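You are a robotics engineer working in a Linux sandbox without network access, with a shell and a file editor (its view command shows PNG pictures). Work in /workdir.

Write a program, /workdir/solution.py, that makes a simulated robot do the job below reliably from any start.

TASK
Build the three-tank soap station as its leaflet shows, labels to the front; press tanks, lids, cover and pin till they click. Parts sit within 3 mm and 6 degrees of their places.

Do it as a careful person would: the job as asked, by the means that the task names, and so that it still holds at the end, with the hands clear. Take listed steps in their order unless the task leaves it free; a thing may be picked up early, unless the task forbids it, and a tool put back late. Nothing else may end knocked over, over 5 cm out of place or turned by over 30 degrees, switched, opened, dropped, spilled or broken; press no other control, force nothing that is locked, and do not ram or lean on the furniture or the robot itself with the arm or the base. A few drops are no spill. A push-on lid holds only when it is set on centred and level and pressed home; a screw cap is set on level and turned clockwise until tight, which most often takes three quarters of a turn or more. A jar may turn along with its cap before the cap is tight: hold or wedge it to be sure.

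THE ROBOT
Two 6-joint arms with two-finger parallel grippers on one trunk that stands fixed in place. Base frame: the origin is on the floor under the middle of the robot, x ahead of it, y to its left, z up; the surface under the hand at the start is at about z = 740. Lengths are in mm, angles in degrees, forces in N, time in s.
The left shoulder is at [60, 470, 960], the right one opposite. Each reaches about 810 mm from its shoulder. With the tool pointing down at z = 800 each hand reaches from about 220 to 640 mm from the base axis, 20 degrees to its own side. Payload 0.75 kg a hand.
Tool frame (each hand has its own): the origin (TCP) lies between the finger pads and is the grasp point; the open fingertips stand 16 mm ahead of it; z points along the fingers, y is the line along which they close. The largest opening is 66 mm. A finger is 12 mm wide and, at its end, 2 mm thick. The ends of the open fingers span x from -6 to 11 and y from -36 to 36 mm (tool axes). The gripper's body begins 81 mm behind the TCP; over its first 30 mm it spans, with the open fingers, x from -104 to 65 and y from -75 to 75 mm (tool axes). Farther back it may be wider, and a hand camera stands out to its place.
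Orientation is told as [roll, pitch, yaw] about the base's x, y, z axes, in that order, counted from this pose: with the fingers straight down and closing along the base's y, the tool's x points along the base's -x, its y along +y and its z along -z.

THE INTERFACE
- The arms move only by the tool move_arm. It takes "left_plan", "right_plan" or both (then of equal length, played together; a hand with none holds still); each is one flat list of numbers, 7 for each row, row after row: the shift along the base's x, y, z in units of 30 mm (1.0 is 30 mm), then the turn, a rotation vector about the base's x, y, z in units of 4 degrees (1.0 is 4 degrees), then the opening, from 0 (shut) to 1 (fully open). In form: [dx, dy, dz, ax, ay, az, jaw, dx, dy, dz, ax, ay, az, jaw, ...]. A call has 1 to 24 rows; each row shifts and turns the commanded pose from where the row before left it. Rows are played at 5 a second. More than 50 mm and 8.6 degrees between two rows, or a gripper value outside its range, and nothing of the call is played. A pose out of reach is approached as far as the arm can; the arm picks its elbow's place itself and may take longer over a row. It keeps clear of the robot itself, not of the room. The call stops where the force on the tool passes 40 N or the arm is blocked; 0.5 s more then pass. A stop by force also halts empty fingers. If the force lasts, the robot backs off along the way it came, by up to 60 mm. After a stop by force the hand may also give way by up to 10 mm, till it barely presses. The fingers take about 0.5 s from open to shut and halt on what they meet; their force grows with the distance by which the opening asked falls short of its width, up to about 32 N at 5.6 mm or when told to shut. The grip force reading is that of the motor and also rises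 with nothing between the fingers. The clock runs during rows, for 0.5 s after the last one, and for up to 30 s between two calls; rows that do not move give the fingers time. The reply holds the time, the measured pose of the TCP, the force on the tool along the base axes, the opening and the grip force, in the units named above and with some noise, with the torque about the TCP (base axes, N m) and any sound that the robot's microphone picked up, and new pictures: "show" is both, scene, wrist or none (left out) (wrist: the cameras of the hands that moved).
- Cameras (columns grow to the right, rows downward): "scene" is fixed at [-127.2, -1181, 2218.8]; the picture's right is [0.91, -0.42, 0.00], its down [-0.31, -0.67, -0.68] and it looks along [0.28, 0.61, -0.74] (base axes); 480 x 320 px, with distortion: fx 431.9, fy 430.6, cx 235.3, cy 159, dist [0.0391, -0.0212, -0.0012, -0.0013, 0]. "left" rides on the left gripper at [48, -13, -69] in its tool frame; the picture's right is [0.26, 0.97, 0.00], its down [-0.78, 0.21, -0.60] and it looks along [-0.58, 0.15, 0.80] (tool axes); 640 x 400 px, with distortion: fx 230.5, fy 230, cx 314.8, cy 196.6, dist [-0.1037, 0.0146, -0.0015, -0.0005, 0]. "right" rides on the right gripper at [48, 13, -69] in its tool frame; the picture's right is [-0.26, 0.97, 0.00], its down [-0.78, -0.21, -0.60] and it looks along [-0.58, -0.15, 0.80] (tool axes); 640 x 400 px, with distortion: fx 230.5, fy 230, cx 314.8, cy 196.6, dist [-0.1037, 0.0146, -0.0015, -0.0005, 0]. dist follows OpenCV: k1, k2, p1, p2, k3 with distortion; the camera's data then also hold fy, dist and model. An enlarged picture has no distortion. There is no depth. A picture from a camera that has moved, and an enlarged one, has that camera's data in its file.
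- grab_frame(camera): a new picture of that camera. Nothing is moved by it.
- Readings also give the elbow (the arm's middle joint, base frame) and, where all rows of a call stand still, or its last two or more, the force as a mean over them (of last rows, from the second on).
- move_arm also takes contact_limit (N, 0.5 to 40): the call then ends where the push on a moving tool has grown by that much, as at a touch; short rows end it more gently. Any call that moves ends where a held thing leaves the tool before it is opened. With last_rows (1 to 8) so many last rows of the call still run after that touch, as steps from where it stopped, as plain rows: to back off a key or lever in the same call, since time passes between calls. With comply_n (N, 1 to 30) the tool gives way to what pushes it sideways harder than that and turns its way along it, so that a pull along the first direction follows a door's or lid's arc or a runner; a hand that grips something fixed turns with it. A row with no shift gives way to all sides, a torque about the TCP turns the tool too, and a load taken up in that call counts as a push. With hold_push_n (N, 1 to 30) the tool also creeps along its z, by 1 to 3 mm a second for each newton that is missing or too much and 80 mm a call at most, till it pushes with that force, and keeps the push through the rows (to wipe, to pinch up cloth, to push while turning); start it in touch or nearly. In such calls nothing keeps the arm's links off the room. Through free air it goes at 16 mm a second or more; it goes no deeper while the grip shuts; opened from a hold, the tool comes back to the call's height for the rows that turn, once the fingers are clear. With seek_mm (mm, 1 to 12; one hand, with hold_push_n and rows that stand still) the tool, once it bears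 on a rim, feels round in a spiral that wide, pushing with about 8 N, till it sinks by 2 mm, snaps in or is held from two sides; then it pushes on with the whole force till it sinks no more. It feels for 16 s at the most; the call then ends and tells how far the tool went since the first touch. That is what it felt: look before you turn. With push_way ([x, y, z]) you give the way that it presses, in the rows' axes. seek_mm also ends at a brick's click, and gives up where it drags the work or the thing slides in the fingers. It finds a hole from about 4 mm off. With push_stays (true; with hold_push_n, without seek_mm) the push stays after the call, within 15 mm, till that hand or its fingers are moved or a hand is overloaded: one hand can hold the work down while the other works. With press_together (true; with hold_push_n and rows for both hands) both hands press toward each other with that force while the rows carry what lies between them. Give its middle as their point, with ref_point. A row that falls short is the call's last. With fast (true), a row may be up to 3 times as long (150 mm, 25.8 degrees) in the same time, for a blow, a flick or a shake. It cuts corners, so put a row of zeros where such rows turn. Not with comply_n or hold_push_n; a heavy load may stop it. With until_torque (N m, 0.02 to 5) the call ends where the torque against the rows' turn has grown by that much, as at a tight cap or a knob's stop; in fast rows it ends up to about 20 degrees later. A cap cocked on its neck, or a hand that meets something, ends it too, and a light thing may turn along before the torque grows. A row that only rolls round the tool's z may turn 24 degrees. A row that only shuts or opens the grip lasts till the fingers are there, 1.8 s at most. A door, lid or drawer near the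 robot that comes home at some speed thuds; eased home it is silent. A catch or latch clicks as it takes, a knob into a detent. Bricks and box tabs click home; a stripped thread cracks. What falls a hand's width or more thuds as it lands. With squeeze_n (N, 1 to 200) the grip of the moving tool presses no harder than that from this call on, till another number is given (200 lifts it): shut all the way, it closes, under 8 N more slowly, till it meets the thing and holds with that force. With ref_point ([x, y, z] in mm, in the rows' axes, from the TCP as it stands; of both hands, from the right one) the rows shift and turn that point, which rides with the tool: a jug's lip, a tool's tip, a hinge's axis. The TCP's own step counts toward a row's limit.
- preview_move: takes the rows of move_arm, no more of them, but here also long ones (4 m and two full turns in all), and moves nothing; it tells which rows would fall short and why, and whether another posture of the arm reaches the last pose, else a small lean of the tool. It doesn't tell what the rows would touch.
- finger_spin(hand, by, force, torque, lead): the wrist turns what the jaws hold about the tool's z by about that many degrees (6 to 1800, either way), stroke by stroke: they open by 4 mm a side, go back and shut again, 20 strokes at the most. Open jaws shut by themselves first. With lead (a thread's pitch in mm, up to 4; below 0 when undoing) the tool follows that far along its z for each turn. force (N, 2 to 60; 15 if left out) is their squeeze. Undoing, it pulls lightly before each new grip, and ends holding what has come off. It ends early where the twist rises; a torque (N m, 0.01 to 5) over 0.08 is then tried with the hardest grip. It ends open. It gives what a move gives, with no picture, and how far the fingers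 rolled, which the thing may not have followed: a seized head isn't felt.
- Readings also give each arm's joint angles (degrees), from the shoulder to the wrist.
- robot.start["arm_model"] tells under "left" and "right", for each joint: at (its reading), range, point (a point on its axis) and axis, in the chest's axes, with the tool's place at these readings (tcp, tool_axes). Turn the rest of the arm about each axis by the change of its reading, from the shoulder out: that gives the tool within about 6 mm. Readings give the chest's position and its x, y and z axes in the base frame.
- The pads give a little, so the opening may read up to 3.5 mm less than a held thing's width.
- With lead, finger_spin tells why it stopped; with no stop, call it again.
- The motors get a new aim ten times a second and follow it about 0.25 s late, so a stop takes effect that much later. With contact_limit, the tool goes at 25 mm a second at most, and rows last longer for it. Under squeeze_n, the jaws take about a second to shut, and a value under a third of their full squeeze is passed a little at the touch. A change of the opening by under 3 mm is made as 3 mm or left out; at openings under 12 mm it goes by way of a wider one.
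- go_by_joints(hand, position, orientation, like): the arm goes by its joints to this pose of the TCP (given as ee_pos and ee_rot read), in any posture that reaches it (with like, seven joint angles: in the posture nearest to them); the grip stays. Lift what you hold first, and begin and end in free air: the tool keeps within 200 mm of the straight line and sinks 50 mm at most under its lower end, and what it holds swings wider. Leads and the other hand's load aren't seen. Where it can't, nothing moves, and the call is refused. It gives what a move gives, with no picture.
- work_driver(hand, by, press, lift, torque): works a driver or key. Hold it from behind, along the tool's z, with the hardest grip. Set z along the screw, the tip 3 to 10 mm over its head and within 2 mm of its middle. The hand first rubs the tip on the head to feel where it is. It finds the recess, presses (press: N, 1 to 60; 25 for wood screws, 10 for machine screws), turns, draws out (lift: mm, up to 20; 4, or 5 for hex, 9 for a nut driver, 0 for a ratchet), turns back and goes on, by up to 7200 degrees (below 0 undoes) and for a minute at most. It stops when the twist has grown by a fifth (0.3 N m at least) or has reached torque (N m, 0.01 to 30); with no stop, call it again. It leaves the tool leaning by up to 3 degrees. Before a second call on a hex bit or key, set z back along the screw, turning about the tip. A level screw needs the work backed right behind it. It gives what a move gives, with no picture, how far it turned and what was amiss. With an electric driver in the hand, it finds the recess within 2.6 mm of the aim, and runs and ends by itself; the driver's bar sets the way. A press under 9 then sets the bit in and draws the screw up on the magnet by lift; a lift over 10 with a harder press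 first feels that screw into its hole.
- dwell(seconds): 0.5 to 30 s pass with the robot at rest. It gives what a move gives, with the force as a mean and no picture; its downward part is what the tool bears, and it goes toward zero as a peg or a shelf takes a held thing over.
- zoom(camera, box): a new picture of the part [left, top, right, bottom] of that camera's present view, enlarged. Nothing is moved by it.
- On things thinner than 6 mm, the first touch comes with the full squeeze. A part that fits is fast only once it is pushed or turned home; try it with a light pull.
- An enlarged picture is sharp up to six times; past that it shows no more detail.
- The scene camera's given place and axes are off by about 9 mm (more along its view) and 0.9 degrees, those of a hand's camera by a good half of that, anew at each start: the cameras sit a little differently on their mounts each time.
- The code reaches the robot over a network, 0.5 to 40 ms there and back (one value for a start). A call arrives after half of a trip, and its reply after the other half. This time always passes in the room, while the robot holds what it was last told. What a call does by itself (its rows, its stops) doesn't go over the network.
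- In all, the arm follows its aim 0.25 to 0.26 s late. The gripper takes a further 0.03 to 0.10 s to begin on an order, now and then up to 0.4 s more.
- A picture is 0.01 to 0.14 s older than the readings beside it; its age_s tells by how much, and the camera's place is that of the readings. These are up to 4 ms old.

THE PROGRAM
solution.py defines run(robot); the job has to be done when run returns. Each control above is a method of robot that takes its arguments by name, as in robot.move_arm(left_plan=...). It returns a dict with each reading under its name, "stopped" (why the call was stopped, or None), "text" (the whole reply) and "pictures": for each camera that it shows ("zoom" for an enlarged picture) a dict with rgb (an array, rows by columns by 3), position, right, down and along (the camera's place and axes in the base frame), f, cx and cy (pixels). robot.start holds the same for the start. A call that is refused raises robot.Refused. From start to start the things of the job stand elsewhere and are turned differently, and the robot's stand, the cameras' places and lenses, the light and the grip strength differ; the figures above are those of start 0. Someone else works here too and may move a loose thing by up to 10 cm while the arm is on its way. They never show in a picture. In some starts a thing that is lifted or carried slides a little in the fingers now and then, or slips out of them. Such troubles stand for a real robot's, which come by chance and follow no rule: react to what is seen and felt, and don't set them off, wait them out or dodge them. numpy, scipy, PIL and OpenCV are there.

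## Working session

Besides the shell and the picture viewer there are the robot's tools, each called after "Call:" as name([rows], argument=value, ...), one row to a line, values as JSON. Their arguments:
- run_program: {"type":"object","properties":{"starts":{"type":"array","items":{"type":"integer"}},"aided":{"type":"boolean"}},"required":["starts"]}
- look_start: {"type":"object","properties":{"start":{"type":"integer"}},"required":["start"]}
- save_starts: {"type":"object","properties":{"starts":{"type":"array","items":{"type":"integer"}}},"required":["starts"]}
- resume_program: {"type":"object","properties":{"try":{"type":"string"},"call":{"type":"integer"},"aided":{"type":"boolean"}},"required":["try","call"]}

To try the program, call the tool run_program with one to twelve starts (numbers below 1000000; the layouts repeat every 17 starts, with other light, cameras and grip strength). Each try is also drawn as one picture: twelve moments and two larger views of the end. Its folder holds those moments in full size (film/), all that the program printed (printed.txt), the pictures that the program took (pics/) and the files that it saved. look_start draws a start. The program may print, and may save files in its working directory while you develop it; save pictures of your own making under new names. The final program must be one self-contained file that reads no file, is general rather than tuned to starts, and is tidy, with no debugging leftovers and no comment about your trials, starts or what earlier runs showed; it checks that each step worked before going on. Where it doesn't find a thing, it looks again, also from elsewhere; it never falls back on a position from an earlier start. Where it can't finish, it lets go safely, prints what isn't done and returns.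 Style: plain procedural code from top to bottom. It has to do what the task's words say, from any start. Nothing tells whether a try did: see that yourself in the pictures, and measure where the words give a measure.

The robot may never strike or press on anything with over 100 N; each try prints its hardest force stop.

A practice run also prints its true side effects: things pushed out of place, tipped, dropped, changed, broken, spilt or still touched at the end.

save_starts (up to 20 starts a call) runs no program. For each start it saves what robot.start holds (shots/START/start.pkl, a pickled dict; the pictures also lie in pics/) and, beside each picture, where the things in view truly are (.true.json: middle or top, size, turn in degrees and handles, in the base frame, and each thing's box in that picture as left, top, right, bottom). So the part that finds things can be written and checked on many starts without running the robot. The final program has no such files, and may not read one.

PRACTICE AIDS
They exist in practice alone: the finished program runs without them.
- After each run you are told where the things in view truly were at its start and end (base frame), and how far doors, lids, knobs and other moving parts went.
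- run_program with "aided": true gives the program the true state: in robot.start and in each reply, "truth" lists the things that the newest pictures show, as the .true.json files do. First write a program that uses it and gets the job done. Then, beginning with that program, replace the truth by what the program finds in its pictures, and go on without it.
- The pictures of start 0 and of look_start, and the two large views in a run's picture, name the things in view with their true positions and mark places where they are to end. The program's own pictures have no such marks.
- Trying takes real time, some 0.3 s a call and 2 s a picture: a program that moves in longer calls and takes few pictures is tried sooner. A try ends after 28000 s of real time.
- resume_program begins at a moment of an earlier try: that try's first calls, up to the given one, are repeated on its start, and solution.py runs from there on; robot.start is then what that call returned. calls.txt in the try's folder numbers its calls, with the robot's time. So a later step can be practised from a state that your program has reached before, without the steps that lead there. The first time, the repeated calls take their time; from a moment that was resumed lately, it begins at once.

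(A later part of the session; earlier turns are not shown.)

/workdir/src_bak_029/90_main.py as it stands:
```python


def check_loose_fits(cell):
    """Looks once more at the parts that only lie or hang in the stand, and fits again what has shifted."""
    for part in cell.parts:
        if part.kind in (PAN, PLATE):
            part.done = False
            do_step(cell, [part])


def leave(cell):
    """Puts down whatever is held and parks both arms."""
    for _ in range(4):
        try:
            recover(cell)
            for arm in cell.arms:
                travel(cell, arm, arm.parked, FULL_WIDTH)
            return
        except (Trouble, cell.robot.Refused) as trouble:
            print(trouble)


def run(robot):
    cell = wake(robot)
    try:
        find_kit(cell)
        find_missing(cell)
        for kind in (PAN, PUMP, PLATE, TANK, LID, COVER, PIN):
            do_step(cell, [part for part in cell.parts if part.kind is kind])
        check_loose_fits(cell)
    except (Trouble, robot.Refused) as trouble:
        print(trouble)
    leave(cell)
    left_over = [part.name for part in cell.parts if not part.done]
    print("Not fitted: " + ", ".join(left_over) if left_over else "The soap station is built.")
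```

```bash
cd /workdir; cat src/90_main.py src/55_kinds.py; cat dev/dbg.py dev/t_work.py
```

```text
def restore_clicks(cell, parts):
    """Presses these parts once more as long as something that had clicked is heard to have come loose."""
    for part in parts:
        if cell.clicks < sum(other.clicked for other in cell.parts):
            note("restore", part.name, cell.clicks)
            press_on(cell, part, part.kind.press[0])


def shut_pan(cell, pan):
    """Pushes the pan against its stop."""
    back = cell.marks["stand"].T[:3, 0]
    way = np.array([40 * EZ, 0 * EZ, 12.5 * back])
    if choice := best_hand(cell, pan, shifted(pushing_poses(pan, back), -5 * back), way):
        nudge(cell, pan, *choice, way[-1])
        doubt_mark(cell, "stand", 2.0, 0.6)


def touch_up(cell, work, *arguments):
    """Does a piece of work that the job can go on without."""
    try:
        work(cell, *arguments)
    except (Trouble, cell.robot.Refused) as trouble:
        print(trouble)
        note("TROUBLE", trouble)
        recover(cell)


def parts_of(cell, *kinds):
    return [part for part in cell.parts if any(part.kind is kind for kind in kinds)]


def build_station(cell):
    """Goes through the leaflet. The parts that only lie or hang in the stand are checked again at the end."""
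    for kind in (PAN, PUMP, PLATE, TANK, LID, COVER, PIN):
        do_step(cell, parts_of(cell, kind))
        if kind is LID or kind is PIN:
            touch_up(cell, restore_clicks, parts_of(cell, LID) if kind is LID else parts_of(cell, COVER, PIN))
    touch_up(cell, shut_pan, *parts_of(cell, PAN))
    for part in parts_of(cell, PAN, PLATE):
        part.done = False
        do_step(cell, [part])


def leave(cell):
    """Puts down whatever is held and parks both arms."""
    for _ in range(4):
        try:
            recover(cell)
            for arm in cell.arms:
                travel(cell, arm, arm.parked, FULL_WIDTH)
            return
        except (Trouble, cell.robot.Refused) as trouble:
            print(trouble)


def run(robot):
    cell = wake(robot)
    try:
        find_kit(cell)
        find_missing(cell)
        build_station(cell)
    except (Trouble, robot.Refused) as trouble:
        print(trouble)
    leave(cell)
    left_over = [part.name for part in cell.parts if not part.done]
    print("Not fitted: " + ", ".join(left_over) if left_over else "The soap station is built.")


# ----------------------------------------------------------------------------
# What is known of each kind of part: how it lies, is held and goes in
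# ----------------------------------------------------------------------------

PAD = np.array([3.0, 0, 11])        # the middle of the pads' hold, in the tool's frame


def make_grips(shape, holds):
    """Tool poses in the part's frame: each hold (point, closing line, width, cost) from all round."""
    frames, widths, costs = [], [], []
    for point, line, width, cost in holds:
        for y in (np.array(line, float), -np.array(line, float)):
            z = turn(y, np.arange(0, 360, 10 if width > 3 else 5)) @ (EX if y[2] else -EZ)
            R = np.stack([np.cross(y, z), np.broadcast_to(y, z.shape), z], -1)
            T = pose(point - R @ PAD, R)
            free = clearance(apply(T, hand_points(0, width + 2)[0]), 0.0, [(shape, np.eye(4))]) > 0.3
            frames += list(T[free])
            widths += [width] * free.sum()
            costs += [cost] * free.sum()
    return Record(T=np.array(frames), width=np.array(widths, float), cost=np.array(costs, float))


def rest_pose(shape, down):
    """The part lying on the plane z = 0, that side down and its middle over the origin."""
    R = Rotation.align_vectors([-EZ], [unit(np.array(down, float))])[0].as_matrix()
    return pose(-(R @ shape.centre) * [1, 1, 0] - EZ * (shape.corners @ R[2]).min(), R)


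def make_kind(name, parts, area, symmetry, downs, steady, holds, seat, depth, press=None):
    """Downs: the sides it may lie on. Steady: those of them to put it down on, each with its risk of toppling.
    Seat: its place in the stand. Depth: how far above that it first meets it.
    Press: for a part that clicks, the points where a fingertip can press it."""
    shape = make_shape(parts, 1.5, 0.8)
    rests = np.array([rest_pose(shape, down) for down in downs])
    return Record(name=name, solids=parts, shape=shape, sketch=make_shape(parts, 4, 0.8),
                  points=surface_points(shape.solids, 5), rests=rests, steady=steady,
                  turns=pose(R=turn(EZ, np.arange(symmetry) * 360 / symmetry)), grips=make_grips(shape, holds),
                  area=area, seat=np.array(seat, float), depth=depth, press=press)


PAN = make_kind("drip pan", pan_parts(), (5000, 60000), 1, [-EZ, (0.06, 0, 1)], {0: 0},
                [((-51, 0, 9), EY, 29, 0), ((34.7, 0, 10), EX, 2.5, 25), ((-34.7, 35, 10), EX, 2.5, 25),
                 ((-34.7, -35, 10), EX, 2.5, 25)], (-4, 0, 10), 0)
PUMP = make_kind("pump", pump_parts(), (100, 5000), 24, [-EZ, (1, 0, -0.227), EZ], {1: 0},
                 [((0, 0, 45), EY, 16, 0), ((0, 0, 22), EY, 20, 5)], (5, 0, 46), 32)
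PLATE = make_kind("push plate", plate_parts(), (250, 5000), 1, [-EZ, -EX, (1, 0, -0.78), EY, -EY, EZ, EX],
                  {6: 0, 1: 0, 0: 100},
                  [((-3, 0, 30), EY, 44, 0), ((-5, 0, 22), EY, 44, 2), ((-5, 0, 12), EY, 44, 15), ((-8, 0, 29), EY, 44, 3), ((-4, 0, 33), EY, 44, 3),
                   ((0, 0, 35), EY, 44, 6), ((7, 0, 32), EY, 44, 12), ((0, 0, 32), EX, 19.5, 20),
                   ((-5, 15, 20), EX, 9.3, 25), ((-5, -15, 20), EX, 9.3, 25),
                   ((-5, 0, 18), EZ, 36, 15), ((-5, 12, 18), EZ, 36, 20), ((-5, -12, 18), EZ, 36, 20)], (-32.2, 0, 50), 15.1)
TANK = make_kind("tank", tank_parts(), (1300, 15000), 1, [-EZ, -EX, EX, EY, -EY, EZ], dict.fromkeys(range(5), 0),
                 [((0, 0, 86), EX, 46, 0), ((0, 0, 65), EX, 46, 3), ((0, 0, 86), EY, 52, 2), ((0, 0, 55), EY, 52, 4),
                  ((0, 0, 20), EX, 46, 12), ((0, 0, 20), EY, 52, 12), ((14, 0, 92), EY, 52, 20), ((14, 0, 7), EY, 52, 25),
                  ((0, -14, 86), EX, 46, 8), ((0, 14, 86), EX, 46, 8), ((-14, 0, 86), EY, 52, 10),
                  ((0, -16, 92), EX, 46, 30), ((0, 16, 92), EX, 46, 30), ((-21.85, 0, 89), EX, 2.3, 25), ((21.85, 0, 89), EX, 2.3, 25)]
                 + [((-21.85, y, 92.5), EX, 2.3, 35) for y in (-10, 0, 10)] + [((4, y, 92), EY, 2.3, 35) for y in (-24.85, 24.85)],
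                 (5, 0, 81.8), 16.2, [])
LID = make_kind("lid", lid_parts(), (700, 7000), 2, [-EZ, EZ, (1, 0, -0.38), (0, 1, -0.38), EX, EY],
                {0: 0, 1: 0, 4: 200, 5: 200},
                [((0, 0, 14), EX, 46, 0), ((0, 0, 14), EY, 52, 2), ((0, -14, 14), EX, 46, 8), ((0, 14, 14), EX, 46, 8),
                 ((-12, 0, 14), EY, 52, 10), ((12, 0, 14), EY, 52, 10)], (5, 0, 174), 6, [(0, 0, 17)])
COVER = make_kind("top cover", cover_parts(), (4000, 50000), 2, [(0.54, 0, -1), -EZ, (0.9, 0, 1), EX], {0: 0, 3: 200},
                  [((0, y, 18), EX, 50, abs(y) / 3) for y in (0, -25, 25)]
                  + [((0, 0, 30), line, 20, 8) for line in turn(EZ, np.arange(0, 180, 22.5)) @ EX],
                  (5, 0, 188), 12, [(0, y, 22) for y in (-22, 22, -90, 90)])
PIN = make_kind("lock pin", pin_parts(), (100, 3000), 2, [(1, 0, 0.186), (1, 0, -0.32), EZ, EY], {0: 0},
                [((x, 0, 21), EY, 26, 4 * abs(x)) for x in (-4, -2.5, -1, 1, 2.5, 4)]
                + [((x, 0, 18), EY, 26, 8 + 4 * abs(x)) for x in (-3, -1.5, 1.5, 3)]
                + [((0, 0, 28), EX, 6, 3), ((-1, 0, 18), EZ, 36, 30), ((1, 0, 18), EZ, 36, 30)],
                (5, 0, 213), 11, [(0, 0, 36)])
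BAYS = (("orange", "lotion", 0), ("green", "soap", 60), ("blue", "gel", -60))


def make_part(name, kind, colour, y=0):
    """The tint is the colour to follow it by from near, where a tank's glossy walls look grey."""
    return Record(name=name, kind=kind, shape=kind.shape, colour=colour, tint=None if kind is TANK else colour,
                  seat=pose(kind.seat + y * EY), T=None, last=None, sure=False, ambiguous=False, fitted=False,
                  clicked=False, done=False, shunned=[], misses=[], failures=0, blocked=0)


def make_parts():
    """All parts, in the leaflet's order."""
    parts = [make_part(PAN.name, PAN, None)]
    parts += [make_part(f"{soap} pump", PUMP, None, y) for _, soap, y in BAYS]
    parts += [make_part(f"{colour} push plate", PLATE, colour, y) for colour, _, y in BAYS]
    parts += [make_part(f"{soap} tank", TANK, colour.replace("orange", "amber"), y) for colour, soap, y in BAYS]
    parts += [make_part(f"{soap} lid", LID, colour, y) for colour, soap, y in BAYS]
    return parts + [make_part(COVER.name, COVER, None), make_part(PIN.name, PIN, "red")]
LOG=open('log.txt','w'); CALLS=[0]
def note(*a): print(CALLS[0],*[np.round(x,2) if isinstance(x,(float,list)) and not (isinstance(x,list) and (not x or isinstance(x[0],(str,tuple)))) else x for x in a],file=LOG,flush=True)
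def pack(views): return [Record(jpg=cv2.imencode('.png',v.rgb)[1],K=v.K,hand=v.arm.hand,joints=v.joints,size=v.size,width=v.arm.width) for v in views]
class Counted:
    def __init__(s,r): s.r=r; s.start=r.start; s.Refused=r.Refused
    def __getattr__(s,n):
        def f(**k):
            CALLS[0]+=1; r=getattr(s.r,n)(**k)
            if n in('zoom','grab_frame'): TRUTH[0]=r.get('truth')
            return r
        return f
def checkpoint(cell,tag):
    st=dict(calls=CALLS[0],clicks=cell.clicks,arms=[{k:v for k,v in vars(a).items() if k!='held'} for a in cell.arms],marks={k:m.T for k,m in cell.marks.items()},cov=cell.cov,parts=[{k:v for k,v in vars(p).items() if k not in('kind','shape')} for p in cell.parts])
    pickle.dump(st,open('ck_%04d.pkl'%CALLS[0],'wb')); note('CHECKPOINT',tag)
def restore(robot,path):
    st=pickle.load(open(path,'rb')); CALLS[0]=st['calls']
    cell=Record(robot=robot,arms=[Record(**{'held':None,'way_back':[],**a}) for a in st['arms']],marks={k:Record(shape=STAND if k=='stand' else BOARD,outline=STAND if k=='stand' else BOARD,T=T) for k,T in st['marks'].items()},cov=st['cov'],parts=make_parts(),heard='',clicks=st.get('clicks',sum(p['clicked'] for p in st['parts'])))
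    for p,d in zip(cell.parts,st['parts']): vars(p).update(d)
    for p in cell.parts:
        if p.fitted and 'done' not in st['parts'][0]: p.done=True; p.T=cell.marks['stand'].T@nearest_seat(p,inv(cell.marks['stand'].T)@p.T)
    for p,q in zip(cell.parts,make_parts()): p.seat=q.seat
    outline_station(cell)
    return cell
TRUTH=[None]
def note_truth(cell,part,T):
    th=TRUTH[0]
    if not th: return
    c=apply(T,part.shape.centre); name='pump unit' if part.kind is PUMP else part.name
    m=[t for t in th if t['name']==name]
    if not m: return
    t=min(m,key=lambda t:np.linalg.norm(c-t['centre']))
    s=[t for t in th if t['name']=='tank stand']
    if s: TRUTH.append(np.array(s[0]['centre'])-[0,0,100])
    off=cell.marks['stand'].T[:3,3]-TRUTH[-1] if len(TRUTH)>1 else 0
    yaw=np.arctan2(T[1,1],T[0,1])/DEG-180
    note('  truth',part.name,c-t['centre']-off,'tilt',round(tilt_of(T),1),t['tilt'],'yaw',round((yaw-t['yaw']+90)%180-90,1),'off',off)
import traceback,time
_run,_wake=run,wake
def run(robot):
    global wake,find_kit
    robot=Counted(robot); box=[]
    if RESUME:
        wake=lambda r:box.append(restore(r,RESUME)) or box[0]; find_kit=lambda cell:None
    else: wake=lambda r:box.append(_wake(r)) or box[0]
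    try: _run(robot)
    except Exception as e:
        print('END',e); note(traceback.format_exc())
    checkpoint(box[0],'end'); print('calls',CALLS[0],'cpu',round(time.process_time()),'t',box[0].reply['time_s'])
```

```bash
cd /workdir; cat src/45_calib.py src/50_route.py
```

```text
# ----------------------------------------------------------------------------
# Learning the robot's errors while it works: one Kalman filter over each arm's
# joint offsets, base and camera mount, and the places of stand and board
# ----------------------------------------------------------------------------

ARM_DOUBT = (0.7, 0.7, 1, 2.5, 2.5, 2.5, 4, 4, 5, 0.4, 0.4, 0.4, 4.5, 3.6, 5.5, 0.35, 0.35, 0.35)
ARM_DRIFT = (0.01, 0.02, 0.02, 0.03, 0.03, 0.03, 0.1, 0.1, 0.1, 0, 0, 0, 0, 0, 0, 0, 0, 0)
UNMODELLED = covariance(0.3, 0.3, 0.3, 0.06, 0.06, 0.06)
ARM_SLOTS = {"left": slice(0, 18), "right": slice(18, 36)}
MARK_SLOTS = {"stand": slice(36, 39), "board": slice(39, 42)}
ON_PLANE = np.eye(6)[:, [0, 1, 5]]


def camera_pose(arm, joints, error=None):
    error = arm.error if error is None else error
    return (stepped(pose(arm.shoulder), error[..., 6:12]) @ forward(joints + error[..., :6])[0]
            @ stepped(arm.camera, error[..., 12:]))


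def arm_view(arm, picture):
    arm.joints = joints_near(arm.joints, shifted(camera_of(picture) @ inv(arm.camera), -arm.shoulder))
    fingers = finger_blockers(inv(stepped(arm.camera, arm.error[12:])), arm.width)
    view = make_view(picture, camera_pose(arm, arm.joints), arm.cast, fingers)
    view.arm, view.joints = arm, arm.joints
    return view


def refresh(views):
    for view in views:
        view.T = camera_pose(view.arm, view.joints)


def photograph(cell, arm):
    return arm_view(arm, cell.robot.grab_frame(camera=arm.hand)["pictures"][arm.hand])


def close_up(cell, arm, points, narrowest=110):
    """An enlarged view round some points, or none where they are not in the picture."""
    lens, local = arm.lens, apply(inv(camera_pose(arm, arm.joints)), points)
    flat = np.clip(local[:, :2] / np.maximum(local[:, 2:], 10), -1.6, 1.6)
    r2 = np.sum(flat ** 2, 1, keepdims=True)
    pixels = flat * (1 + lens["dist"][0] * r2 + lens["dist"][1] * r2 ** 2) * lens["f"] + [lens["cx"], lens["cy"]]
    size = np.array(np.shape(lens["rgb"])[1::-1])
    low, high = np.clip(pixels.min(0), 0, size), np.clip(pixels.max(0), 0, size)
    if np.any(high - low < 3):
        return []
    extent = size * np.clip(np.max((high - low + 24) / size), narrowest / size[0], 0.8)
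    corner = np.clip((low + high - extent) / 2, 0, size - extent)
    reply = cell.robot.zoom(camera=arm.hand, box=np.r_[corner, corner + extent].astype(int).tolist())
    return [arm_view(arm, reply["pictures"]["zoom"])]


def sensitivity(view, T, on_tool=False):
    """How a thing at T would seem to shift with each of the filter's values."""
    arm, H = view.arm, np.zeros((6, 42))
    errors = arm.error + 0.01 * np.eye(18)
    H[:, ARM_SLOTS[arm.hand]] = step_between(T, view.T @ inv(camera_pose(arm, view.joints, errors)) @ T).T / 0.01
    if on_tool:
        H[:, ARM_SLOTS[arm.hand]][:, :12] = 0
    return H


def move_mark(cell, name, T):
    """Corrects a mark's pose; the stand takes the fitted parts along, the board the loose ones."""
    change, cell.marks[name].T = T @ inv(cell.marks[name].T), T
    for part in cell.parts:
        if part.T is not None and part.fitted == (name == "stand"):
            part.T = change @ part.T


def learn(cell, H, cov, T, fit):
    gain = cell.cov @ H.T @ np.linalg.inv(cov)
    change = gain @ step_between(T, fit.T)
    cell.cov = cell.cov - gain @ (cov - fit.cov) @ gain.T
    cell.cov = (cell.cov + cell.cov.T) / 2
    for arm in cell.arms:
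        arm.error = arm.error + change[ARM_SLOTS[arm.hand]]
    for name, slot in MARK_SLOTS.items():
        move_mark(cell, name, stepped(cell.marks[name].T, ON_PLANE @ change[slot]))


def doubt_mark(cell, name, shift, angle):
    slot = MARK_SLOTS[name]
    cell.cov[slot, slot] += covariance(shift, shift, angle)


def sight_fingers(cell, view):
    """Learns from the empty fingers how the camera sits on the hand, trying every shift that it may have."""
    refresh([view])
    shape, T = fingers_shape(view.arm.width), tool_pose(view.arm, view.joints)
    H = sensitivity(view, T, on_tool=True)
    cov = H @ cell.cov @ H.T + covariance(0.15, 0.15, 0.15, 0.15, 0.15, 0.15)
    prior, bare = np.linalg.inv(cov), Record(**{**vars(view), "fingers": [], "cache": {}})
    shifts = np.mgrid[-4:4.1:0.4, -4:4.1:0.4, -4:4.1:0.4].reshape(3, -1).T @ np.linalg.cholesky(cov[:3, :3]).T
    guesses = best_steps(shape, T, bare, np.c_[shifts, 0 * shifts], 3, None, (), 8)
    fit = max((fit_pose(shape, guess, [bare], prior, None, (), (7, 5, 4), T) for guess in guesses), key=lambda fit: fit.score)
    fit.cov = np.linalg.inv(fit.info + prior)
    note("fingers", view.arm.hand, round(fit.score, 2), fit.count, step_between(T, fit.T))
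    if fit.score > 0.43:
        learn(cell, H, cov, T, fit)
    return fit.score > 0.43


def sight_mark(cell, name, views, others, least=0.35):
    """Learns from the stand or the board where the camera truly is. Gives its pose as these views show it."""
    refresh(views)
    mark, slot = cell.marks[name], ARM_SLOTS[views[0].arm.hand]
    cell.cov[slot, slot] += covariance(*ARM_DRIFT)
    H = sensitivity(views[0], mark.T)
    H[:, MARK_SLOTS[name]] = ON_PLANE
    cov = H @ cell.cov @ H.T + UNMODELLED
    lost = np.trace(cov[:3, :3]) > 5 ** 2
    fit = locate(mark.outline, mark.T, cov, views, others=others, tries=4 if lost else 1, samples=5000 if lost else 500)
    note(name, views[0].arm.hand, round(fit.score, 2), fit.count, step_between(mark.T, fit.T), np.sqrt(np.diag(cov)))
    if fit.score < least or fit.count < 60:
        return None
    from_camera = inv(views[0].T) @ fit.T
    learn(cell, H, cov, mark.T, fit)
    refresh(views)
    return views[0].T @ from_camera


# ----------------------------------------------------------------------------
# Keeping clear of things: the hand's outline, routes and places to look from
# ----------------------------------------------------------------------------

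TABLE_Z, BOARD_Z = 740.0, 750.0
TABLE_FRONT = -229.0        # in the board's frame
ROOM = make_shape([box(0, 1500, -1200, 1200, 600, TABLE_Z), box(-400, 205, -700, 700, 600, 836),
                   box(-60, 165, 370, 570, 600, 1010), box(-60, 165, -570, -370, 600, 1010),
                   box(-400, -80, -200, 200, 600, 1800)], 500)
LEAFLET = make_shape([solid([(x, y, z) for x, z in ((0, -10), (100, 290), (400, 290), (400, -10)) for y in (30, 560)])], 500)
CLOTH = make_shape([box(0, 250, -650, -350, -10, 35)], 500)
SWEEP = np.array([9, 9, 7, 4, 4, 2])        # about how far (mm) a degree of each joint moves the hand
HAND_BODY = surface_points([box(-38, 38, -76, 76, -100, -81), box(-36, 26, -24, 24, -138, -100),
                            box(-106, -58, -24, 24, -128, -90), box(-58, -36, -20, 20, -135, -112),
                            lathe(0, 0, (36, -138), (38, -225))], 12)
FINGER_POINTS = np.vstack([(p := surface_points(FINGERS[1].solids, spacing))[(low < p[:, 2]) & (p[:, 2] <= high)]
                           for spacing, low, high in ((1.5, 13, 17), (2.5, -8, 13), (7, -90, -8))])


@functools.lru_cache(maxsize=64)
def hand_points(side, opening):
    """The hand's outline in the tool's frame, and the slack that each point needs."""
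    finger = FINGER_POINTS + [0, opening / 2, 0]
    points = np.vstack([finger, finger * [1, -1, 1], HAND_BODY, [[48, -13 * side, -69]]])
    slack = np.r_[np.tile(0.04 * np.maximum(-finger[:, 2], 0), 2), np.full(len(HAND_BODY), 4), 19]
    return points, slack


def arm_clearance(arm, joints, obstacles, opening, load=None, enough=15.0):
    """How far the hand, the forearm and the points of a load stay from the obstacles in each posture."""
    T, places, _ = forward(joints + arm.error[:6])
    points, slack = hand_points(arm.side, opening)
    if load is not None:
        points, slack = np.vstack([points, load]), np.r_[slack, np.zeros(len(load))]
    forearm = places[:, 2, None] + np.linspace(0.3, 1, 8)[:, None] * (places[:, 3] - places[:, 2])[:, None]
    world = np.concatenate([apply(base_pose(arm) @ T, points), apply(base_pose(arm), forearm)], 1)
    return clearance(world, np.r_[slack, np.full(8, 42)], obstacles, enough)


def things_in_sight(cell, *but):
    """Shapes and poses of all that is known to stand about, other than what is named or held."""
    things = [*cell.marks.values(), *cell.parts]
    left_out = [id(thing) for thing in (*but, *(arm.held for arm in cell.arms))]
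    return [(thing.shape, thing.T) for thing in things if thing.T is not None and id(thing) not in left_out]


def obstacles_of(cell, *but):
    """All that the arms keep clear of. Leaflet and cloth begin behind the board, and behind any part there."""
    board, obstacles = cell.marks["board"].T, [(ROOM, np.eye(4))]
    corners = np.vstack([(0, 0, 0)] + [apply(inv(board) @ part.T, part.shape.corners[::3])
                                       for part in cell.parts if part.T is not None])
    for shape in (LEAFLET, CLOTH):
        before = corners[(corners[:, 1] > shape.low[1]) & (corners[:, 1] < shape.high[1]), 0]
        obstacles.append((shape, board @ pose((before.max(initial=145) + 20) * EX)))
    return obstacles + things_in_sight(cell, *but)


def load_points(arm):
    return None if arm.held is None else apply(arm.in_hand, arm.held.kind.points)


def raised(joints, degrees):
    return np.clip(joints + [0, -degrees, 0.4 * degrees, 0, 0, 0], JOINT_LOW, JOINT_HIGH)


def find_route(cell, arm, goal):
    """Postures to pass on a free way to the goal: straight, over the top, or by random detours."""
    obstacles, load, start = obstacles_of(cell), load_points(arm), arm.joints
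    width = round(arm.width)
    ends = arm_clearance(arm, np.array([start, goal]), obstacles, width, load, 25.0)

    def free(a, b, near_a, near_b, widening):
        length = np.abs(b - a) @ SWEEP
        count = int(length / 14) + 3
        path, extra = np.linspace(a, b, count), np.linspace(-1.5, widening * length - 1.5, count)
        need = np.minimum(20, np.minimum(near_a + extra, near_b + extra[::-1]))
        return all(np.all(arm_clearance(arm, path[k::4], obstacles, width, load, 25.0) >= need[k::4])
                   for k in range(min(4, count)))

    def tucked(joints):
        return np.r_[joints[0], arm.parked[1:3], joints[3:]]

    rng, routes = np.random.default_rng(2), [[]]
    for degrees in (8, 16, 28):
        routes += [[raised(goal, degrees)], [raised(start, degrees)], [raised(start, degrees), raised(goal, degrees)]]
    routes += [[raised(start, d), tucked(start), tucked(goal), raised(goal, d)] for d in (20, 8, 0)]
    for _ in range(60):
        first, last = (np.clip(raised(q, 12) + rng.normal(size=6) * 10, JOINT_LOW, JOINT_HIGH) for q in (start, goal))
        routes.append([first, tucked(first), tucked(last), last])
    for widening, route in itertools.product((0.06, 0.02, 0), routes):
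        stops, room = [start, *route, goal], [ends[0], *[25] * len(route), ends[1]]
        if all(free(stops[k], stops[k + 1], room[k], room[k + 1], widening) for k in range(len(stops) - 1)):
            return stops
    raise Trouble(f"no free way for the {arm.hand} arm")


def travel(cell, arm, goal, opening=None):
    """Takes an arm to a posture through free air, with the other arm parked. It halts short of the goal to
    learn its lag there. Empty jaws widen only at the goal."""
    other = cell.arms[arm is cell.arms[0]]
    if goal is not arm.parked and np.abs(other.joints - other.parked).max() > 10:
        travel(cell, other, other.parked)
    if opening is not None and opening < arm.opening:
        set_jaw(cell, arm, opening)
    stops, arm.way_back = find_route(cell, arm, goal), []
    last_leg = np.abs(goal - stops[-2]) @ SWEEP
    halt = goal + (stops[-2] - goal) * min(100 / max(last_leg, 1), 1)
    if goal is not arm.parked and np.abs(halt - arm.joints) @ SWEEP > 100:
        stops[-1:] = [halt] * int(last_leg > 100)
        drive(cell, arm, np.vstack([joint_path(a, b) for a, b in zip(stops, stops[1:])]))
        stops = [halt, goal]
    drive(cell, arm, np.vstack([joint_path(a, b) for a, b in zip(stops, stops[1:])]))
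    if opening is not None and opening > arm.opening:
        set_jaw(cell, arm, opening)


def sphere_directions(count):
    z, angle = 1 - (2 * np.arange(count) + 1) / count, np.arange(count) * np.pi * (3 - 5 ** 0.5)
    return np.c_[np.sqrt(1 - z * z) * np.cos(angle), np.sqrt(1 - z * z) * np.sin(angle), z]


def frames_along(z):
    """Rotations whose third axes are these directions."""
    x = unit(np.cross([0.01, 1, 0.02], z))
    return np.stack([x, np.cross(z, x), z], -1)


def look_from(cell, arm, target, toward, distance, but=(), twist=None):
    """Takes the camera to where it sees the target, as nearly from that side as may be. Tells whether it could."""
    sides = sphere_directions(300)
    sides = sides[(sides @ unit(np.array(toward, float)) > 0.6) & (sides[:, 2] > 0.1)]
    blockers = [thing for thing in things_in_sight(cell, *but) if thing[0] is not BOARD]
    for shape, T in blockers:
        sides = sides[~ray_hits(shape, apply(inv(T), target), apply(inv(T), target + distance * sides))]
    sides = np.repeat(sides, 12, axis=0)
    R = frames_along(-sides) @ turn(EZ, 30.0 * np.arange(len(sides))) @ turn(EX, -22)
    joints = joints_for(arm, pose(target + distance * sides, R) @ inv(stepped(arm.camera, arm.error[12:])))
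    cost = 150 * np.arccos(np.clip(sides @ unit(np.array(toward, float)), -1, 1))
    cost += 0.12 * np.abs(joints - arm.joints)[:, 3:].sum(1) if twist is None else np.abs(joints[:, 5] - twist) / 3
    order = [i for i in np.argsort(cost) if joint_room(joints[i]) > 3 and joints[i, 2] > 34]
    for first in range(0, len(order), 20):
        batch = joints[order[first:first + 20]]
        free = arm_clearance(arm, batch, obstacles_of(cell), FULL_WIDTH, load_points(arm), 25.0) > 22
        if free.any():
            travel(cell, arm, batch[free][0], FULL_WIDTH if arm.held is None else None)
            return True
    return False


def blockers_for(cell, arm, *but):
    """What may hide a thing from this hand's camera."""
    held = [] if arm.held is None or any(arm.held is b for b in but) else [(arm.held.shape, tool_pose(arm) @ arm.in_hand)]
    return held + things_in_sight(cell, *but)


def sight_marks(cell, arm, views):
    return [sight_mark(cell, name, views, blockers_for(cell, arm, mark)) for name, mark in cell.marks.items()]
```

```bash
cd /workdir; cat src/60_find.py
```

```text
# ----------------------------------------------------------------------------
# Finding the board, the stand and the parts
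# ----------------------------------------------------------------------------

KIT = make_shape(stand_parts() + board_parts(), 5)
LABEL = np.array([(-23.5, y, z) for y in range(-17, 18, 2) for z in range(44, 61, 2)])
TAB = np.array([(x, y, 10.0) for x in range(-58, -45, 2) for y in range(-10, 11, 2)])
GROUND = np.stack(np.meshgrid(np.arange(-230, 215, 4.0), np.arange(-560, 561, 4.0), [-3.0, 6, 20, 42], indexing="ij"), -1)


def wake(robot):
    """Sets up the state, learns how the cameras sit and parks both arms."""
    middle = pose((500, 0, BOARD_Z))
    cell = Record(robot=robot, arms=[make_arm(robot.start, hand) for hand in ("left", "right")], parts=make_parts(),
                  marks={name: Record(shape=shape, outline=shape, T=middle) for name, shape in (("stand", STAND), ("board", BOARD))},
                  cov=covariance(*ARM_DOUBT, *ARM_DOUBT, *[0] * 6), heard="", clicks=0)
    for arm in cell.arms:
        sighted = sight_fingers(cell, arm_view(arm, robot.start["pictures"][arm.hand]))
        aim_by_joints(cell, arm, arm.parked)
        if not sighted:
            sight_fingers(cell, photograph(cell, arm))
    return cell


def search_kit(cell, view):
    """The best fit of board and stand anywhere on the table."""
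    fits = []
    for x, y in itertools.product((420, 500, 580), (-200, -120, -40, 40, 120)):
        T = pose((x, y, BOARD_Z))
        H = sensitivity(view, T)
        fits.append(locate(KIT, T, H @ cell.cov @ H.T + covariance(30, 30, 0.5, 0.1, 0.1, 3), [view], samples=4000))
    return max(fits, key=lambda fit: (fit.score - 0.3) * fit.count)


def find_kit(cell):
    """Looks down on the table from on high till board and stand are seen."""
    for y, arm in itertools.product((-40, 60, -140), cell.arms[::-1]):
        if not look_from(cell, arm, np.array([470, y, 800.0]), (-0.5, 0.35 * arm.side, 1), 420, cell.marks.values(), 0):
            continue
        view = photograph(cell, arm)
        fit = search_kit(cell, view)
        note("kit", fit.score, fit.count, fit.T[:3, 3])
        if fit.score > 0.42 and fit.count > 200:
            for mark in cell.marks.values():
                mark.T = pose((*fit.T[:2, 3], BOARD_Z), turn(EZ, rotvec(fit.T[:3, :3])[2]))
            cell.cov[36:, 36:] = np.tile(covariance(30, 30, 5), (2, 2)) + covariance(*(1.5, 1.5, 0.5) * 2)
            H = sensitivity(view, cell.marks["board"].T)
            H[:, MARK_SLOTS["board"]] = ON_PLANE
            learn(cell, H, H @ cell.cov @ H.T + UNMODELLED, cell.marks["board"].T, fit)
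            return
    raise Trouble("the stand is nowhere to be seen")


def find_stand(cell):
    """Looks down on the stand from on high, in case it has been moved."""
    stand, board = cell.marks["stand"], cell.marks["board"]
    for arm, toward in itertools.product(sorted(cell.arms, key=lambda arm: arm.held is not None), (-0.7, -0.2)):
        if not look_from(cell, arm, apply(stand.T, (0, 0, 80)), (toward, 0.4 * arm.side, 1), 340, [stand, *cell.parts], 0):
            continue
        views = [photograph(cell, arm)]
        sight_mark(cell, "board", views, blockers_for(cell, arm, board))
        loose = blockers_for(cell, arm, stand, *[part for part in cell.parts if part.fitted])
        fits = [locate(stand.outline, stand.T, covariance(8, 8, 1, 0.3, 0.3, 3), views, others=loose)]
        if fits[0].score < 0.42:
            fits += [locate(stand.outline, shifted(stand.T, (x, y, 0)), covariance(22, 22, 1, 0.3, 0.3, 10), views,
                            others=loose, samples=4000) for x in range(-90, 91, 45) for y in range(-90, 91, 45)]
        fit = max(fits, key=lambda fit: fit.worth)
        note("find stand", round(fits[0].score, 2), round(fit.score, 2), fit.count, step_between(stand.T, fit.T))
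        if fit.worth > 0.05 * fit.count + 25:
            move_mark(cell, "stand", stepped(stand.T, ON_PLANE @ ON_PLANE.T @ step_between(stand.T, fit.T)))
            doubt_mark(cell, "stand", 2.0, 0.7)
            sight_mark(cell, "stand", views, blockers_for(cell, arm, stand))
            return
    raise Trouble("the stand is not seen")


def silhouette(view, things, grow=0):
    """The pixels that things cover."""
    mask = np.zeros(view.size[::-1], np.uint8)
    for shape, T in things:
        for piece in shape.solids:
            pixels, depth = project(view, apply(T, piece.points))
            if np.sum(depth > 3) > 2:
                corners = np.clip(pixels[depth > 3], -9000, 9000).round().astype(np.int32)
                cv2.fillConvexPoly(mask, cv2.convexHull(corners), 1)
    return cv2.dilate(mask, np.ones((2 * grow + 1,) * 2, np.uint8)) > 0


def board_mask(cell, view):
    """The pixels whose lines of sight end on the board."""
    lines = rays(view, np.stack(np.meshgrid(*map(np.arange, view.size)), -1))
    reach = (BOARD_Z - view.T[2, 3]) / np.minimum(lines[..., 2:], -1e-3)
    ends = apply(inv(cell.marks["board"].T), view.T[:3, 3] + reach * lines)[..., :2]
    return np.all((ends > BOARD.low[:2] + 2) & (ends < BOARD.high[:2] - 2), -1)


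def finger_mask(view):
    return silhouette(view, [(finger, view.T @ T) for finger, T in view.fingers], 4)


def balance_colours(cell, views):
    """Learns a camera's colour cast from the brown of the board."""
    browns = [chroma(view.rgb)[board_mask(cell, view) & ~finger_mask(view) & (view.rgb[..., 1] > 50)] for view in views]
    views[0].arm.cast[:] = np.median(np.vstack(browns), axis=0) - (0.13, -0.135)
    for view in views:
        view.cache.clear()


def mark_odd(cell, view):
    """Adds to a view's colours where something grey, black or white stands out from board or table."""
    if "odd" in view.cache:
        return
    light = cv2.GaussianBlur(np.log(view.rgb[..., 1] + np.float32(10)), (0, 0), 1.0)
    table = cv2.morphologyEx(light, cv2.MORPH_CLOSE, np.ones((35, 35), np.uint8))
    busy = cv2.morphologyEx(light, cv2.MORPH_GRADIENT, np.ones((7, 7), np.uint8))
    on_board = board_mask(cell, view) | silhouette(view, [(HOLDERS, cell.marks["board"].T)])
    apart = cv2.erode(np.clip(2.5 * np.maximum(table - light, busy) - 0.5, 0, 1), np.ones((3, 3), np.uint8))
    view.cache["odd"] = colour_map(view, "grey") * np.where(on_board, 1, apart)


def likely_places(cell, views, colour, count):
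    """Where on the table the views agree on a colour that no known thing accounts for, with the patches' sizes."""
    points = apply(cell.marks["board"].T, GROUND.reshape(-1, 3))
    known = things_in_sight(cell, cell.marks["board"]) + [(HOLDERS, cell.marks["board"].T)] * (colour == "amber")
    total, seen = np.zeros((2, len(points)))
    for view in views:
        pixels, depth = project(view, points)
        inside = np.flatnonzero(in_picture(view, pixels, depth))
        x, y = np.round(pixels[inside]).astype(int).T
        clear = ~(finger_mask(view) | silhouette(view, known, 1))[y, x]
        total[inside] += clear * colour_map(view, colour)[y, x]
        seen[inside] += np.where(clear, 1, 0.1)
    share = (total / (seen + 0.7)).reshape(GROUND.shape[:3])
    flat, places = cv2.GaussianBlur(share.max(2), (0, 0), 1.5), []
    while len(places) < count and flat.max() > 0.33:
        peak = np.unravel_index(flat.argmax(), flat.shape)
        patches = cv2.connectedComponents((flat > 0.62 * flat[peak]).astype(np.uint8))[1]
        patch = patches == patches[peak]
        middle = GROUND[patch][:, 1].mean(0)
        if colour == "odd" and patch.sum() < 400:
            patch &= np.linalg.norm(GROUND[:, :, 1] - GROUND[peak][1], axis=-1) < 22
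            middle = GROUND[patch][:, 1].mean(0)
        aside = np.linalg.norm(middle - GROUND[peak][1]) > 15
        places += [(apply(cell.marks["board"].T, spot), 16 * patch.sum()) for spot in [middle] + [GROUND[peak][1]] * int(aside)]
        count += aside
        flat[cv2.dilate(patch.astype(np.uint8), np.ones((7, 7), np.uint8)) > 0] = 0
    return places


def ways_to_lie(cell, kind, place):
    """The part's resting poses round a place, turned every way."""
    local = apply(inv(cell.marks["board"].T), place)[:2]
    inside = min(np.min(local - BOARD.low[:2]), np.min(BOARD.high[:2] - local))
    heights = [BOARD_Z + 1] * int(inside > -12) + [TABLE_Z] * int(inside < 8)
    poses = []
    for rest, height in itertools.product(kind.rests, heights):
        span = 360 / len(kind.turns) if abs(rest[2, 2]) > 0.99 else 360
        poses += list(pose((*place[:2], height), turn(EZ, np.arange(0, span, 18))) @ rest)
    return poses


def scaled(view, place, pixels_per_mm):
    """The view halved till it has about that scale at a place."""
    scale = view.K[0, 0] / np.linalg.norm(place - view.T[:3, 3])
    return halved(view, int(max(np.log2(scale / pixels_per_mm) + 0.5, 0)))


def same_pose(kind, A, B, shift=6.0, angle=20.0):
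    middles = apply(A, kind.shape.centre), apply(B, kind.shape.centre)
    return np.linalg.norm(middles[0] - middles[1]) < shift and gap(A @ kind.turns, B)[1].min() < angle


def rough_poses(kind, colour, guesses, views, others, reach, count):
    """The few of the guesses, shifted a little, whose outlines best match the views."""
    shifts = np.arange(-reach, reach + 1, reach / 5)
    steps = np.array([(x, y, 0, 0, 0, yaw) for x in shifts for y in shifts for yaw in (-6, 0, 6)])
    rated = []
    for T in guesses:
        middle = pose(apply(T, kind.shape.centre), T[:3, :3])
        scores = 0
        for view in views:
            edges = visible_edges(kind.sketch, T, view, others)
            edges.points = edges.points - kind.shape.centre
            scores = scores + (score_steps(edges, middle, steps, 2, colour, 50) - 0.15) * np.sqrt(edges.outer.sum())
        rated.append((scores.max(), stepped(middle, steps[scores.argmax()]) @ pose(-kind.shape.centre)))
    poses = []
    for _, T in sorted(rated, key=lambda entry: -entry[0]):
        if len(poses) < count and not any(same_pose(kind, T, other) for other in poses):
            poses.append(T)
    return poses


def about_middle(kind, T, *sigmas):
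    """The covariance of a pose whose middle shifts and turns by that much."""
    lever = np.eye(6)
    lever[:3, 3:] = np.cross(np.eye(3), T[:3, 3] - apply(T, kind.shape.centre)).T * DEG
    return lever @ covariance(*sigmas) @ lever.T


def telltale_worth(part, T, view, others):
    """Above zero where the view shows a tank's label or the pan's tab where this pose has it, below where not."""
    points = apply(T, TAB if part.kind is PAN else LABEL)
    pixels, depth = project(view, points)
    shown = in_picture(view, pixels, depth) & ~behind(view, points, others)
    x, y = np.round(pixels[shown]).astype(int).T
    if part.kind is PAN:
        return 150 * np.sum(colour_map(view, "odd")[y, x] - 0.5) / len(points)
    if part.kind is TANK and unit(view.T[:3, 3] - points[0]) @ -T[:3, 0] > 0.2:
        return 150 * np.sum(0.6 - colour_map(view, part.colour)[y, x]) / len(points)
    return 0.0


def weigh_pose(part, T, views, coarse, others):
    """Fits a part to several views, each of which may be a little off. The rank also counts label or tab."""
    kind, singles, telltale = part.kind, [], 0.0
    prior = np.linalg.inv(about_middle(kind, T, 5, 5, 2.5, 8, 8, 8))
    T = fit_pose(kind.sketch, T, coarse, prior, part.colour, others, (6, 5, 4)).T
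    prior = np.linalg.inv(about_middle(kind, T, 1, 1, 1, 1.5, 1.5, 1.5))
    for view, rough in zip(views, coarse):
        single = fit_pose(kind.sketch, T, [rough], prior, part.colour, others, (4,))
        if view is not rough:
            fine = scaled(view, apply(T, kind.shape.centre), 2.8)
            single = fit_pose(kind.shape, single.matched, [fine], prior, part.colour, others, (6, 4), T)
        telltale += telltale_worth(part, single.T, rough, others)
        singles.append(single)
    counts, worth = np.array([single.count + 1 for single in singles]), sum(single.worth for single in singles)
    middle = stepped(T, counts @ step_between(T, np.array([single.T for single in singles])) / counts.sum())
    return Record(T=middle, worth=worth, rank=worth + min(telltale, 2 * max(worth, 0)), count=counts.sum(),
                  score=counts @ [single.score for single in singles] / counts.sum())


def weigh_poses(cell, part, place, views, reach, count):
    """Fits of the ways in which a part may lie at a place, the best first."""
    kind, others = part.kind, things_in_sight(cell, part)
    coarse = [scaled(view, place, 1.0) for view in views]
    for view in coarse if part.colour is None else ():
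        mark_odd(cell, view)
    guesses = ways_to_lie(cell, kind, place) + ([] if part.T is None else [part.T])
    fits = [weigh_pose(part, T, views, coarse, others)
            for T in rough_poses(kind, part.colour or "odd", guesses, coarse[-3:], others, reach, count)]
    best, middle = max(fits, key=lambda fit: fit.rank).T, pose(kind.shape.centre * (kind is TANK))
    for axis in {PAN.name: [EZ], TANK.name: [EX, EY, EZ]}.get(kind.name, []):
        other_way = best @ middle @ pose(R=turn(axis, 180)) @ inv(middle)
        if kind is PAN or not any(same_pose(kind, fit.T, other_way, 2, 4) for fit in fits):
            fits.append(weigh_pose(part, other_way, views, coarse, others))
    return sorted(fits, key=lambda fit: -fit.rank)


def guess_part(cell, part, place, views):
    """How well, and in what pose, a part would account for a patch in the clearest of the wide views."""
    others = things_in_sight(cell, part)
    probes = place + np.array(list(itertools.product((-15, 15), (-15, 15), (5, 25))))

    def clearness(view):
        shown = in_picture(view, *project(view, probes)) & ~behind(view, probes, others)
        return shown.sum() / (150 + np.linalg.norm(place - view.T[:3, 3]))

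    return weigh_poses(cell, part, place, sorted(views, key=clearness)[-4:], 10 + part.shape.radius / 6, 5)[0]


def misses_near(part, place):
    """How often the part has been looked at in vain there."""
    return sum(np.linalg.norm(miss - place) < 30 for miss in part.misses)


def find_parts(cell, views):
    """Gives the parts that have no pose the patches that suit them best.
    Returns the likeliest places of those that stay without."""
    leads = []
    refresh(views)
    for family in (("green",), ("blue",), ("amber", "orange"), ("red",), (None,)):
        fits = {}
        for view in views:
            view.cache.clear()
            if family[0] is None:
                mark_odd(cell, view)
        while missing := {p.kind.name: p for p in cell.parts if p.T is None and p.colour in family}:
            offers = []
            places = likely_places(cell, views, family[0] or "odd", 3 if family[0] else 7)
            for (place, area), (name, part) in itertools.product(places, missing.items()):
                if part.kind.area[0] < area < part.kind.area[1]:
                    key = next((k for k in fits if k[0] == name and np.linalg.norm(k[1:] - place) < 7), (name, *place))
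                    if key not in fits:
                        fits[key] = guess_part(cell, part, place, views)
                        note(part.name, place, area, round(fits[key].score, 2), round(fits[key].worth), fits[key].count, round(tilt_of(fits[key].T)))
                    offers.append((fits[key].rank / np.sqrt(fits[key].count) - 0.5 * misses_near(part, place), part, key))
            offers.sort(key=lambda offer: -offer[0])
            if not offers or offers[0][0] < 0.3:
                leads += [np.array(key[1:]) for _, _, key in offers[:3]]
                break
            _, part, key = offers[0]
            part.T, part.sure, fits[key].rank = fits[key].T, False, 0
    return leads


def look_over(cell, arm, y, toward, twist):
    """A wide view of a stretch of the board, from which the arm's errors are learnt too."""
    if not look_from(cell, arm, apply(cell.marks["board"].T, (-30, y, 20)), toward, 340, [cell.marks["stand"]], twist):
        return []
    views = [photograph(cell, arm)]
    sight_marks(cell, arm, views)
    return views


def survey(cell):
    views = []
    for arm in cell.arms[::-1]:
        own = []
        for y, toward, twist in ((90, (-0.5, 0.5, 1), 0), (200, (-0.7, 0, 1), -70), (300, (0, 0, 1), 70),
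                                 (330, (-0.6, 0.6, 1), 0), (260, (0.1, 0.7, 1), -110), (150, (-1, 0.5, 0.8), 110)):
            own += look_over(cell, arm, y * arm.side, np.multiply(toward, (1, arm.side, 1)), twist * arm.side)
            if len(own) in (1, 4) and arm.held is None:
                for view in close_up(cell, arm, apply(tool_pose(arm), [(0, -45, 16), (0, 45, 16), (0, 0, -15)])):
                    sight_fingers(cell, view)
        refresh(own)
        balance_colours(cell, own)
        views += own
    refresh(views)
    return views


def look_round(cell, places):
    """Wide views, from three sides, of the stretches of the board where these places are."""
    views, covered = [], []
    for place in places:
        arm, y = nearer_arm(cell, place), apply(inv(cell.marks["board"].T), place)[1]
        if all(abs(y - other) > 50 for other in covered):
            covered.append(y)
            for toward, twist in (((-0.8, 0.1, 1), -60), ((-0.3, 0.8, 1), 0), ((0, 0, 1), 70)):
                views += look_over(cell, arm, y, np.multiply(toward, (1, arm.side, 1)), twist * arm.side)
    return views


def find_missing(cell):
    """Looks again for what has no pose: first round where it last was, then at that very place,
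    then everywhere, and then more closely wherever something might be it."""
    missing = [part for part in cell.parts if part.T is None]
    if missing and all(part.last is not None for part in missing):
        find_parts(cell, look_round(cell, [apply(part.last, part.shape.centre) for part in missing]))
        for part in missing:
            if part.T is None and not misses_near(part, apply(part.last, part.shape.centre)):
                part.T = part.last
    for _ in range(2):
        if any(part.T is None for part in cell.parts):
            views = survey(cell)
            for view in views:
                drop_the_vanished(cell, view)
            if leads := find_parts(cell, views):
                find_parts(cell, views + look_round(cell, leads))
    for part in cell.parts:
        part.last = None


def lose(part):
    part.last, part.T = part.last if part.T is None else part.T, None
    part.sure = part.fitted = part.clicked = part.done = False


def drop_the_vanished(cell, view):
    """Forgets the poses of loose parts that a view plainly shows not to be there."""
    for part in cell.parts:
        if part.T is not None and not part.fitted and part is not view.arm.held:
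            middle = apply(part.T, part.shape.centre)
            points = middle + 0.6 * (apply(part.T, part.kind.points) - middle)
            pixels, depth = project(view, points)
            shown = in_picture(view, pixels, depth, 10) & ~behind(view, points, blockers_for(cell, view.arm, part))
            if shown.mean() > 0.6 and depth.mean() < 420:
                x, y = np.round(pixels[shown]).astype(int).T
                if colour_map(view, (part.colour or "grey").replace("orange", "amber"))[y, x].mean() < 0.12:
                    note("vanished", part.name)
                    lose(part)


def nearer_arm(cell, place):
    return min(cell.arms, key=lambda arm: np.linalg.norm(place - arm.shoulder))


def grounded(part, T):
    """The pose set down flat on the board or the table, where it is within a trifle of that."""
    ups = (part.kind.rests[:, None] @ part.kind.turns)[..., 2, :3].reshape(-1, 3) @ T[:3, :3].T
    lean = np.cross(ups[ups[:, 2].argmax()], EZ) / DEG
    if ups[:, 2].max() > np.cos(max(2.5, 170 / part.shape.radius) * DEG):
        middle = pose(apply(T, part.shape.centre))
        T = middle @ pose(R=turn(lean, 1)) @ inv(middle) @ T
    lowest = apply(T, part.shape.corners)[:, 2].min()
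    level = BOARD_Z if lowest > (BOARD_Z + TABLE_Z) / 2 else TABLE_Z
    return shifted(T, EZ * (level - lowest) * (-5 < lowest - level < 1.5))


def inspection_views(arm, part):
    """Targets, sides and distances to look from: steeply from round the part, then flatly at its far sides."""
    place = apply(part.T, part.shape.centre)
    axes = np.argsort(np.abs(part.T[2, :3]))[:2]
    ends = part.T[:3, axes].T * (part.shape.high - part.shape.centre)[axes, None] * [1, 1, 0]
    ends = np.vstack([ends, -ends])
    sides = unit(ends) @ turn(EZ, 20)
    steep = [(place, side + EZ, 165 + 0.6 * part.shape.radius) for side in sides[np.argsort(-sides @ (arm.shoulder - place))]]
    flat = [(place + end, unit(end) + 0.3 * EZ, distance) for distance in (210, 320)
            for end in ends[np.argsort(-np.linalg.norm(ends, axis=1), kind="stable")][:2]]
    return steep + (flat if part.kind is TANK else []) + [(place, EZ, 165 + 0.6 * part.shape.radius)]


def inspect(cell, part):
    """Looks closely at a part from several sides, till it is plain how it lies."""
    place = apply(part.T, part.shape.centre)
    arm, views, fits = nearer_arm(cell, place), [], []
    for target, side, distance in inspection_views(arm, part):
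        if not look_from(cell, arm, target, side, distance, [part]):
            continue
        views += close_up(cell, arm, place + (part.shape.radius + 12) * sphere_directions(30))
        if len(views) < 2:
            continue
        refresh(views)
        fits = weigh_poses(cell, part, place, views, 10, 8)
        rival = max([fit.rank for fit in fits if not same_pose(part.kind, fit.T, fits[0].T)], default=0)
        note("inspect", part.name, len(views), round(fits[0].score, 2), round(fits[0].worth), round(fits[0].rank), round(rival), round(tilt_of(fits[0].T)))
        part.ambiguous = fits[0].rank - max(rival, 0) < 30 + 0.02 * fits[0].rank
        if not part.ambiguous or fits[0].worth < 10 * (len(views) - 3):
            break
    if not fits or fits[0].worth < 12 + 0.03 * fits[0].count:
        lose(part)
        part.misses.append(place)
        raise Trouble(f"the {part.name} is not where it seemed to be")
    part.T, part.sure = grounded(part, fits[0].T), True
```

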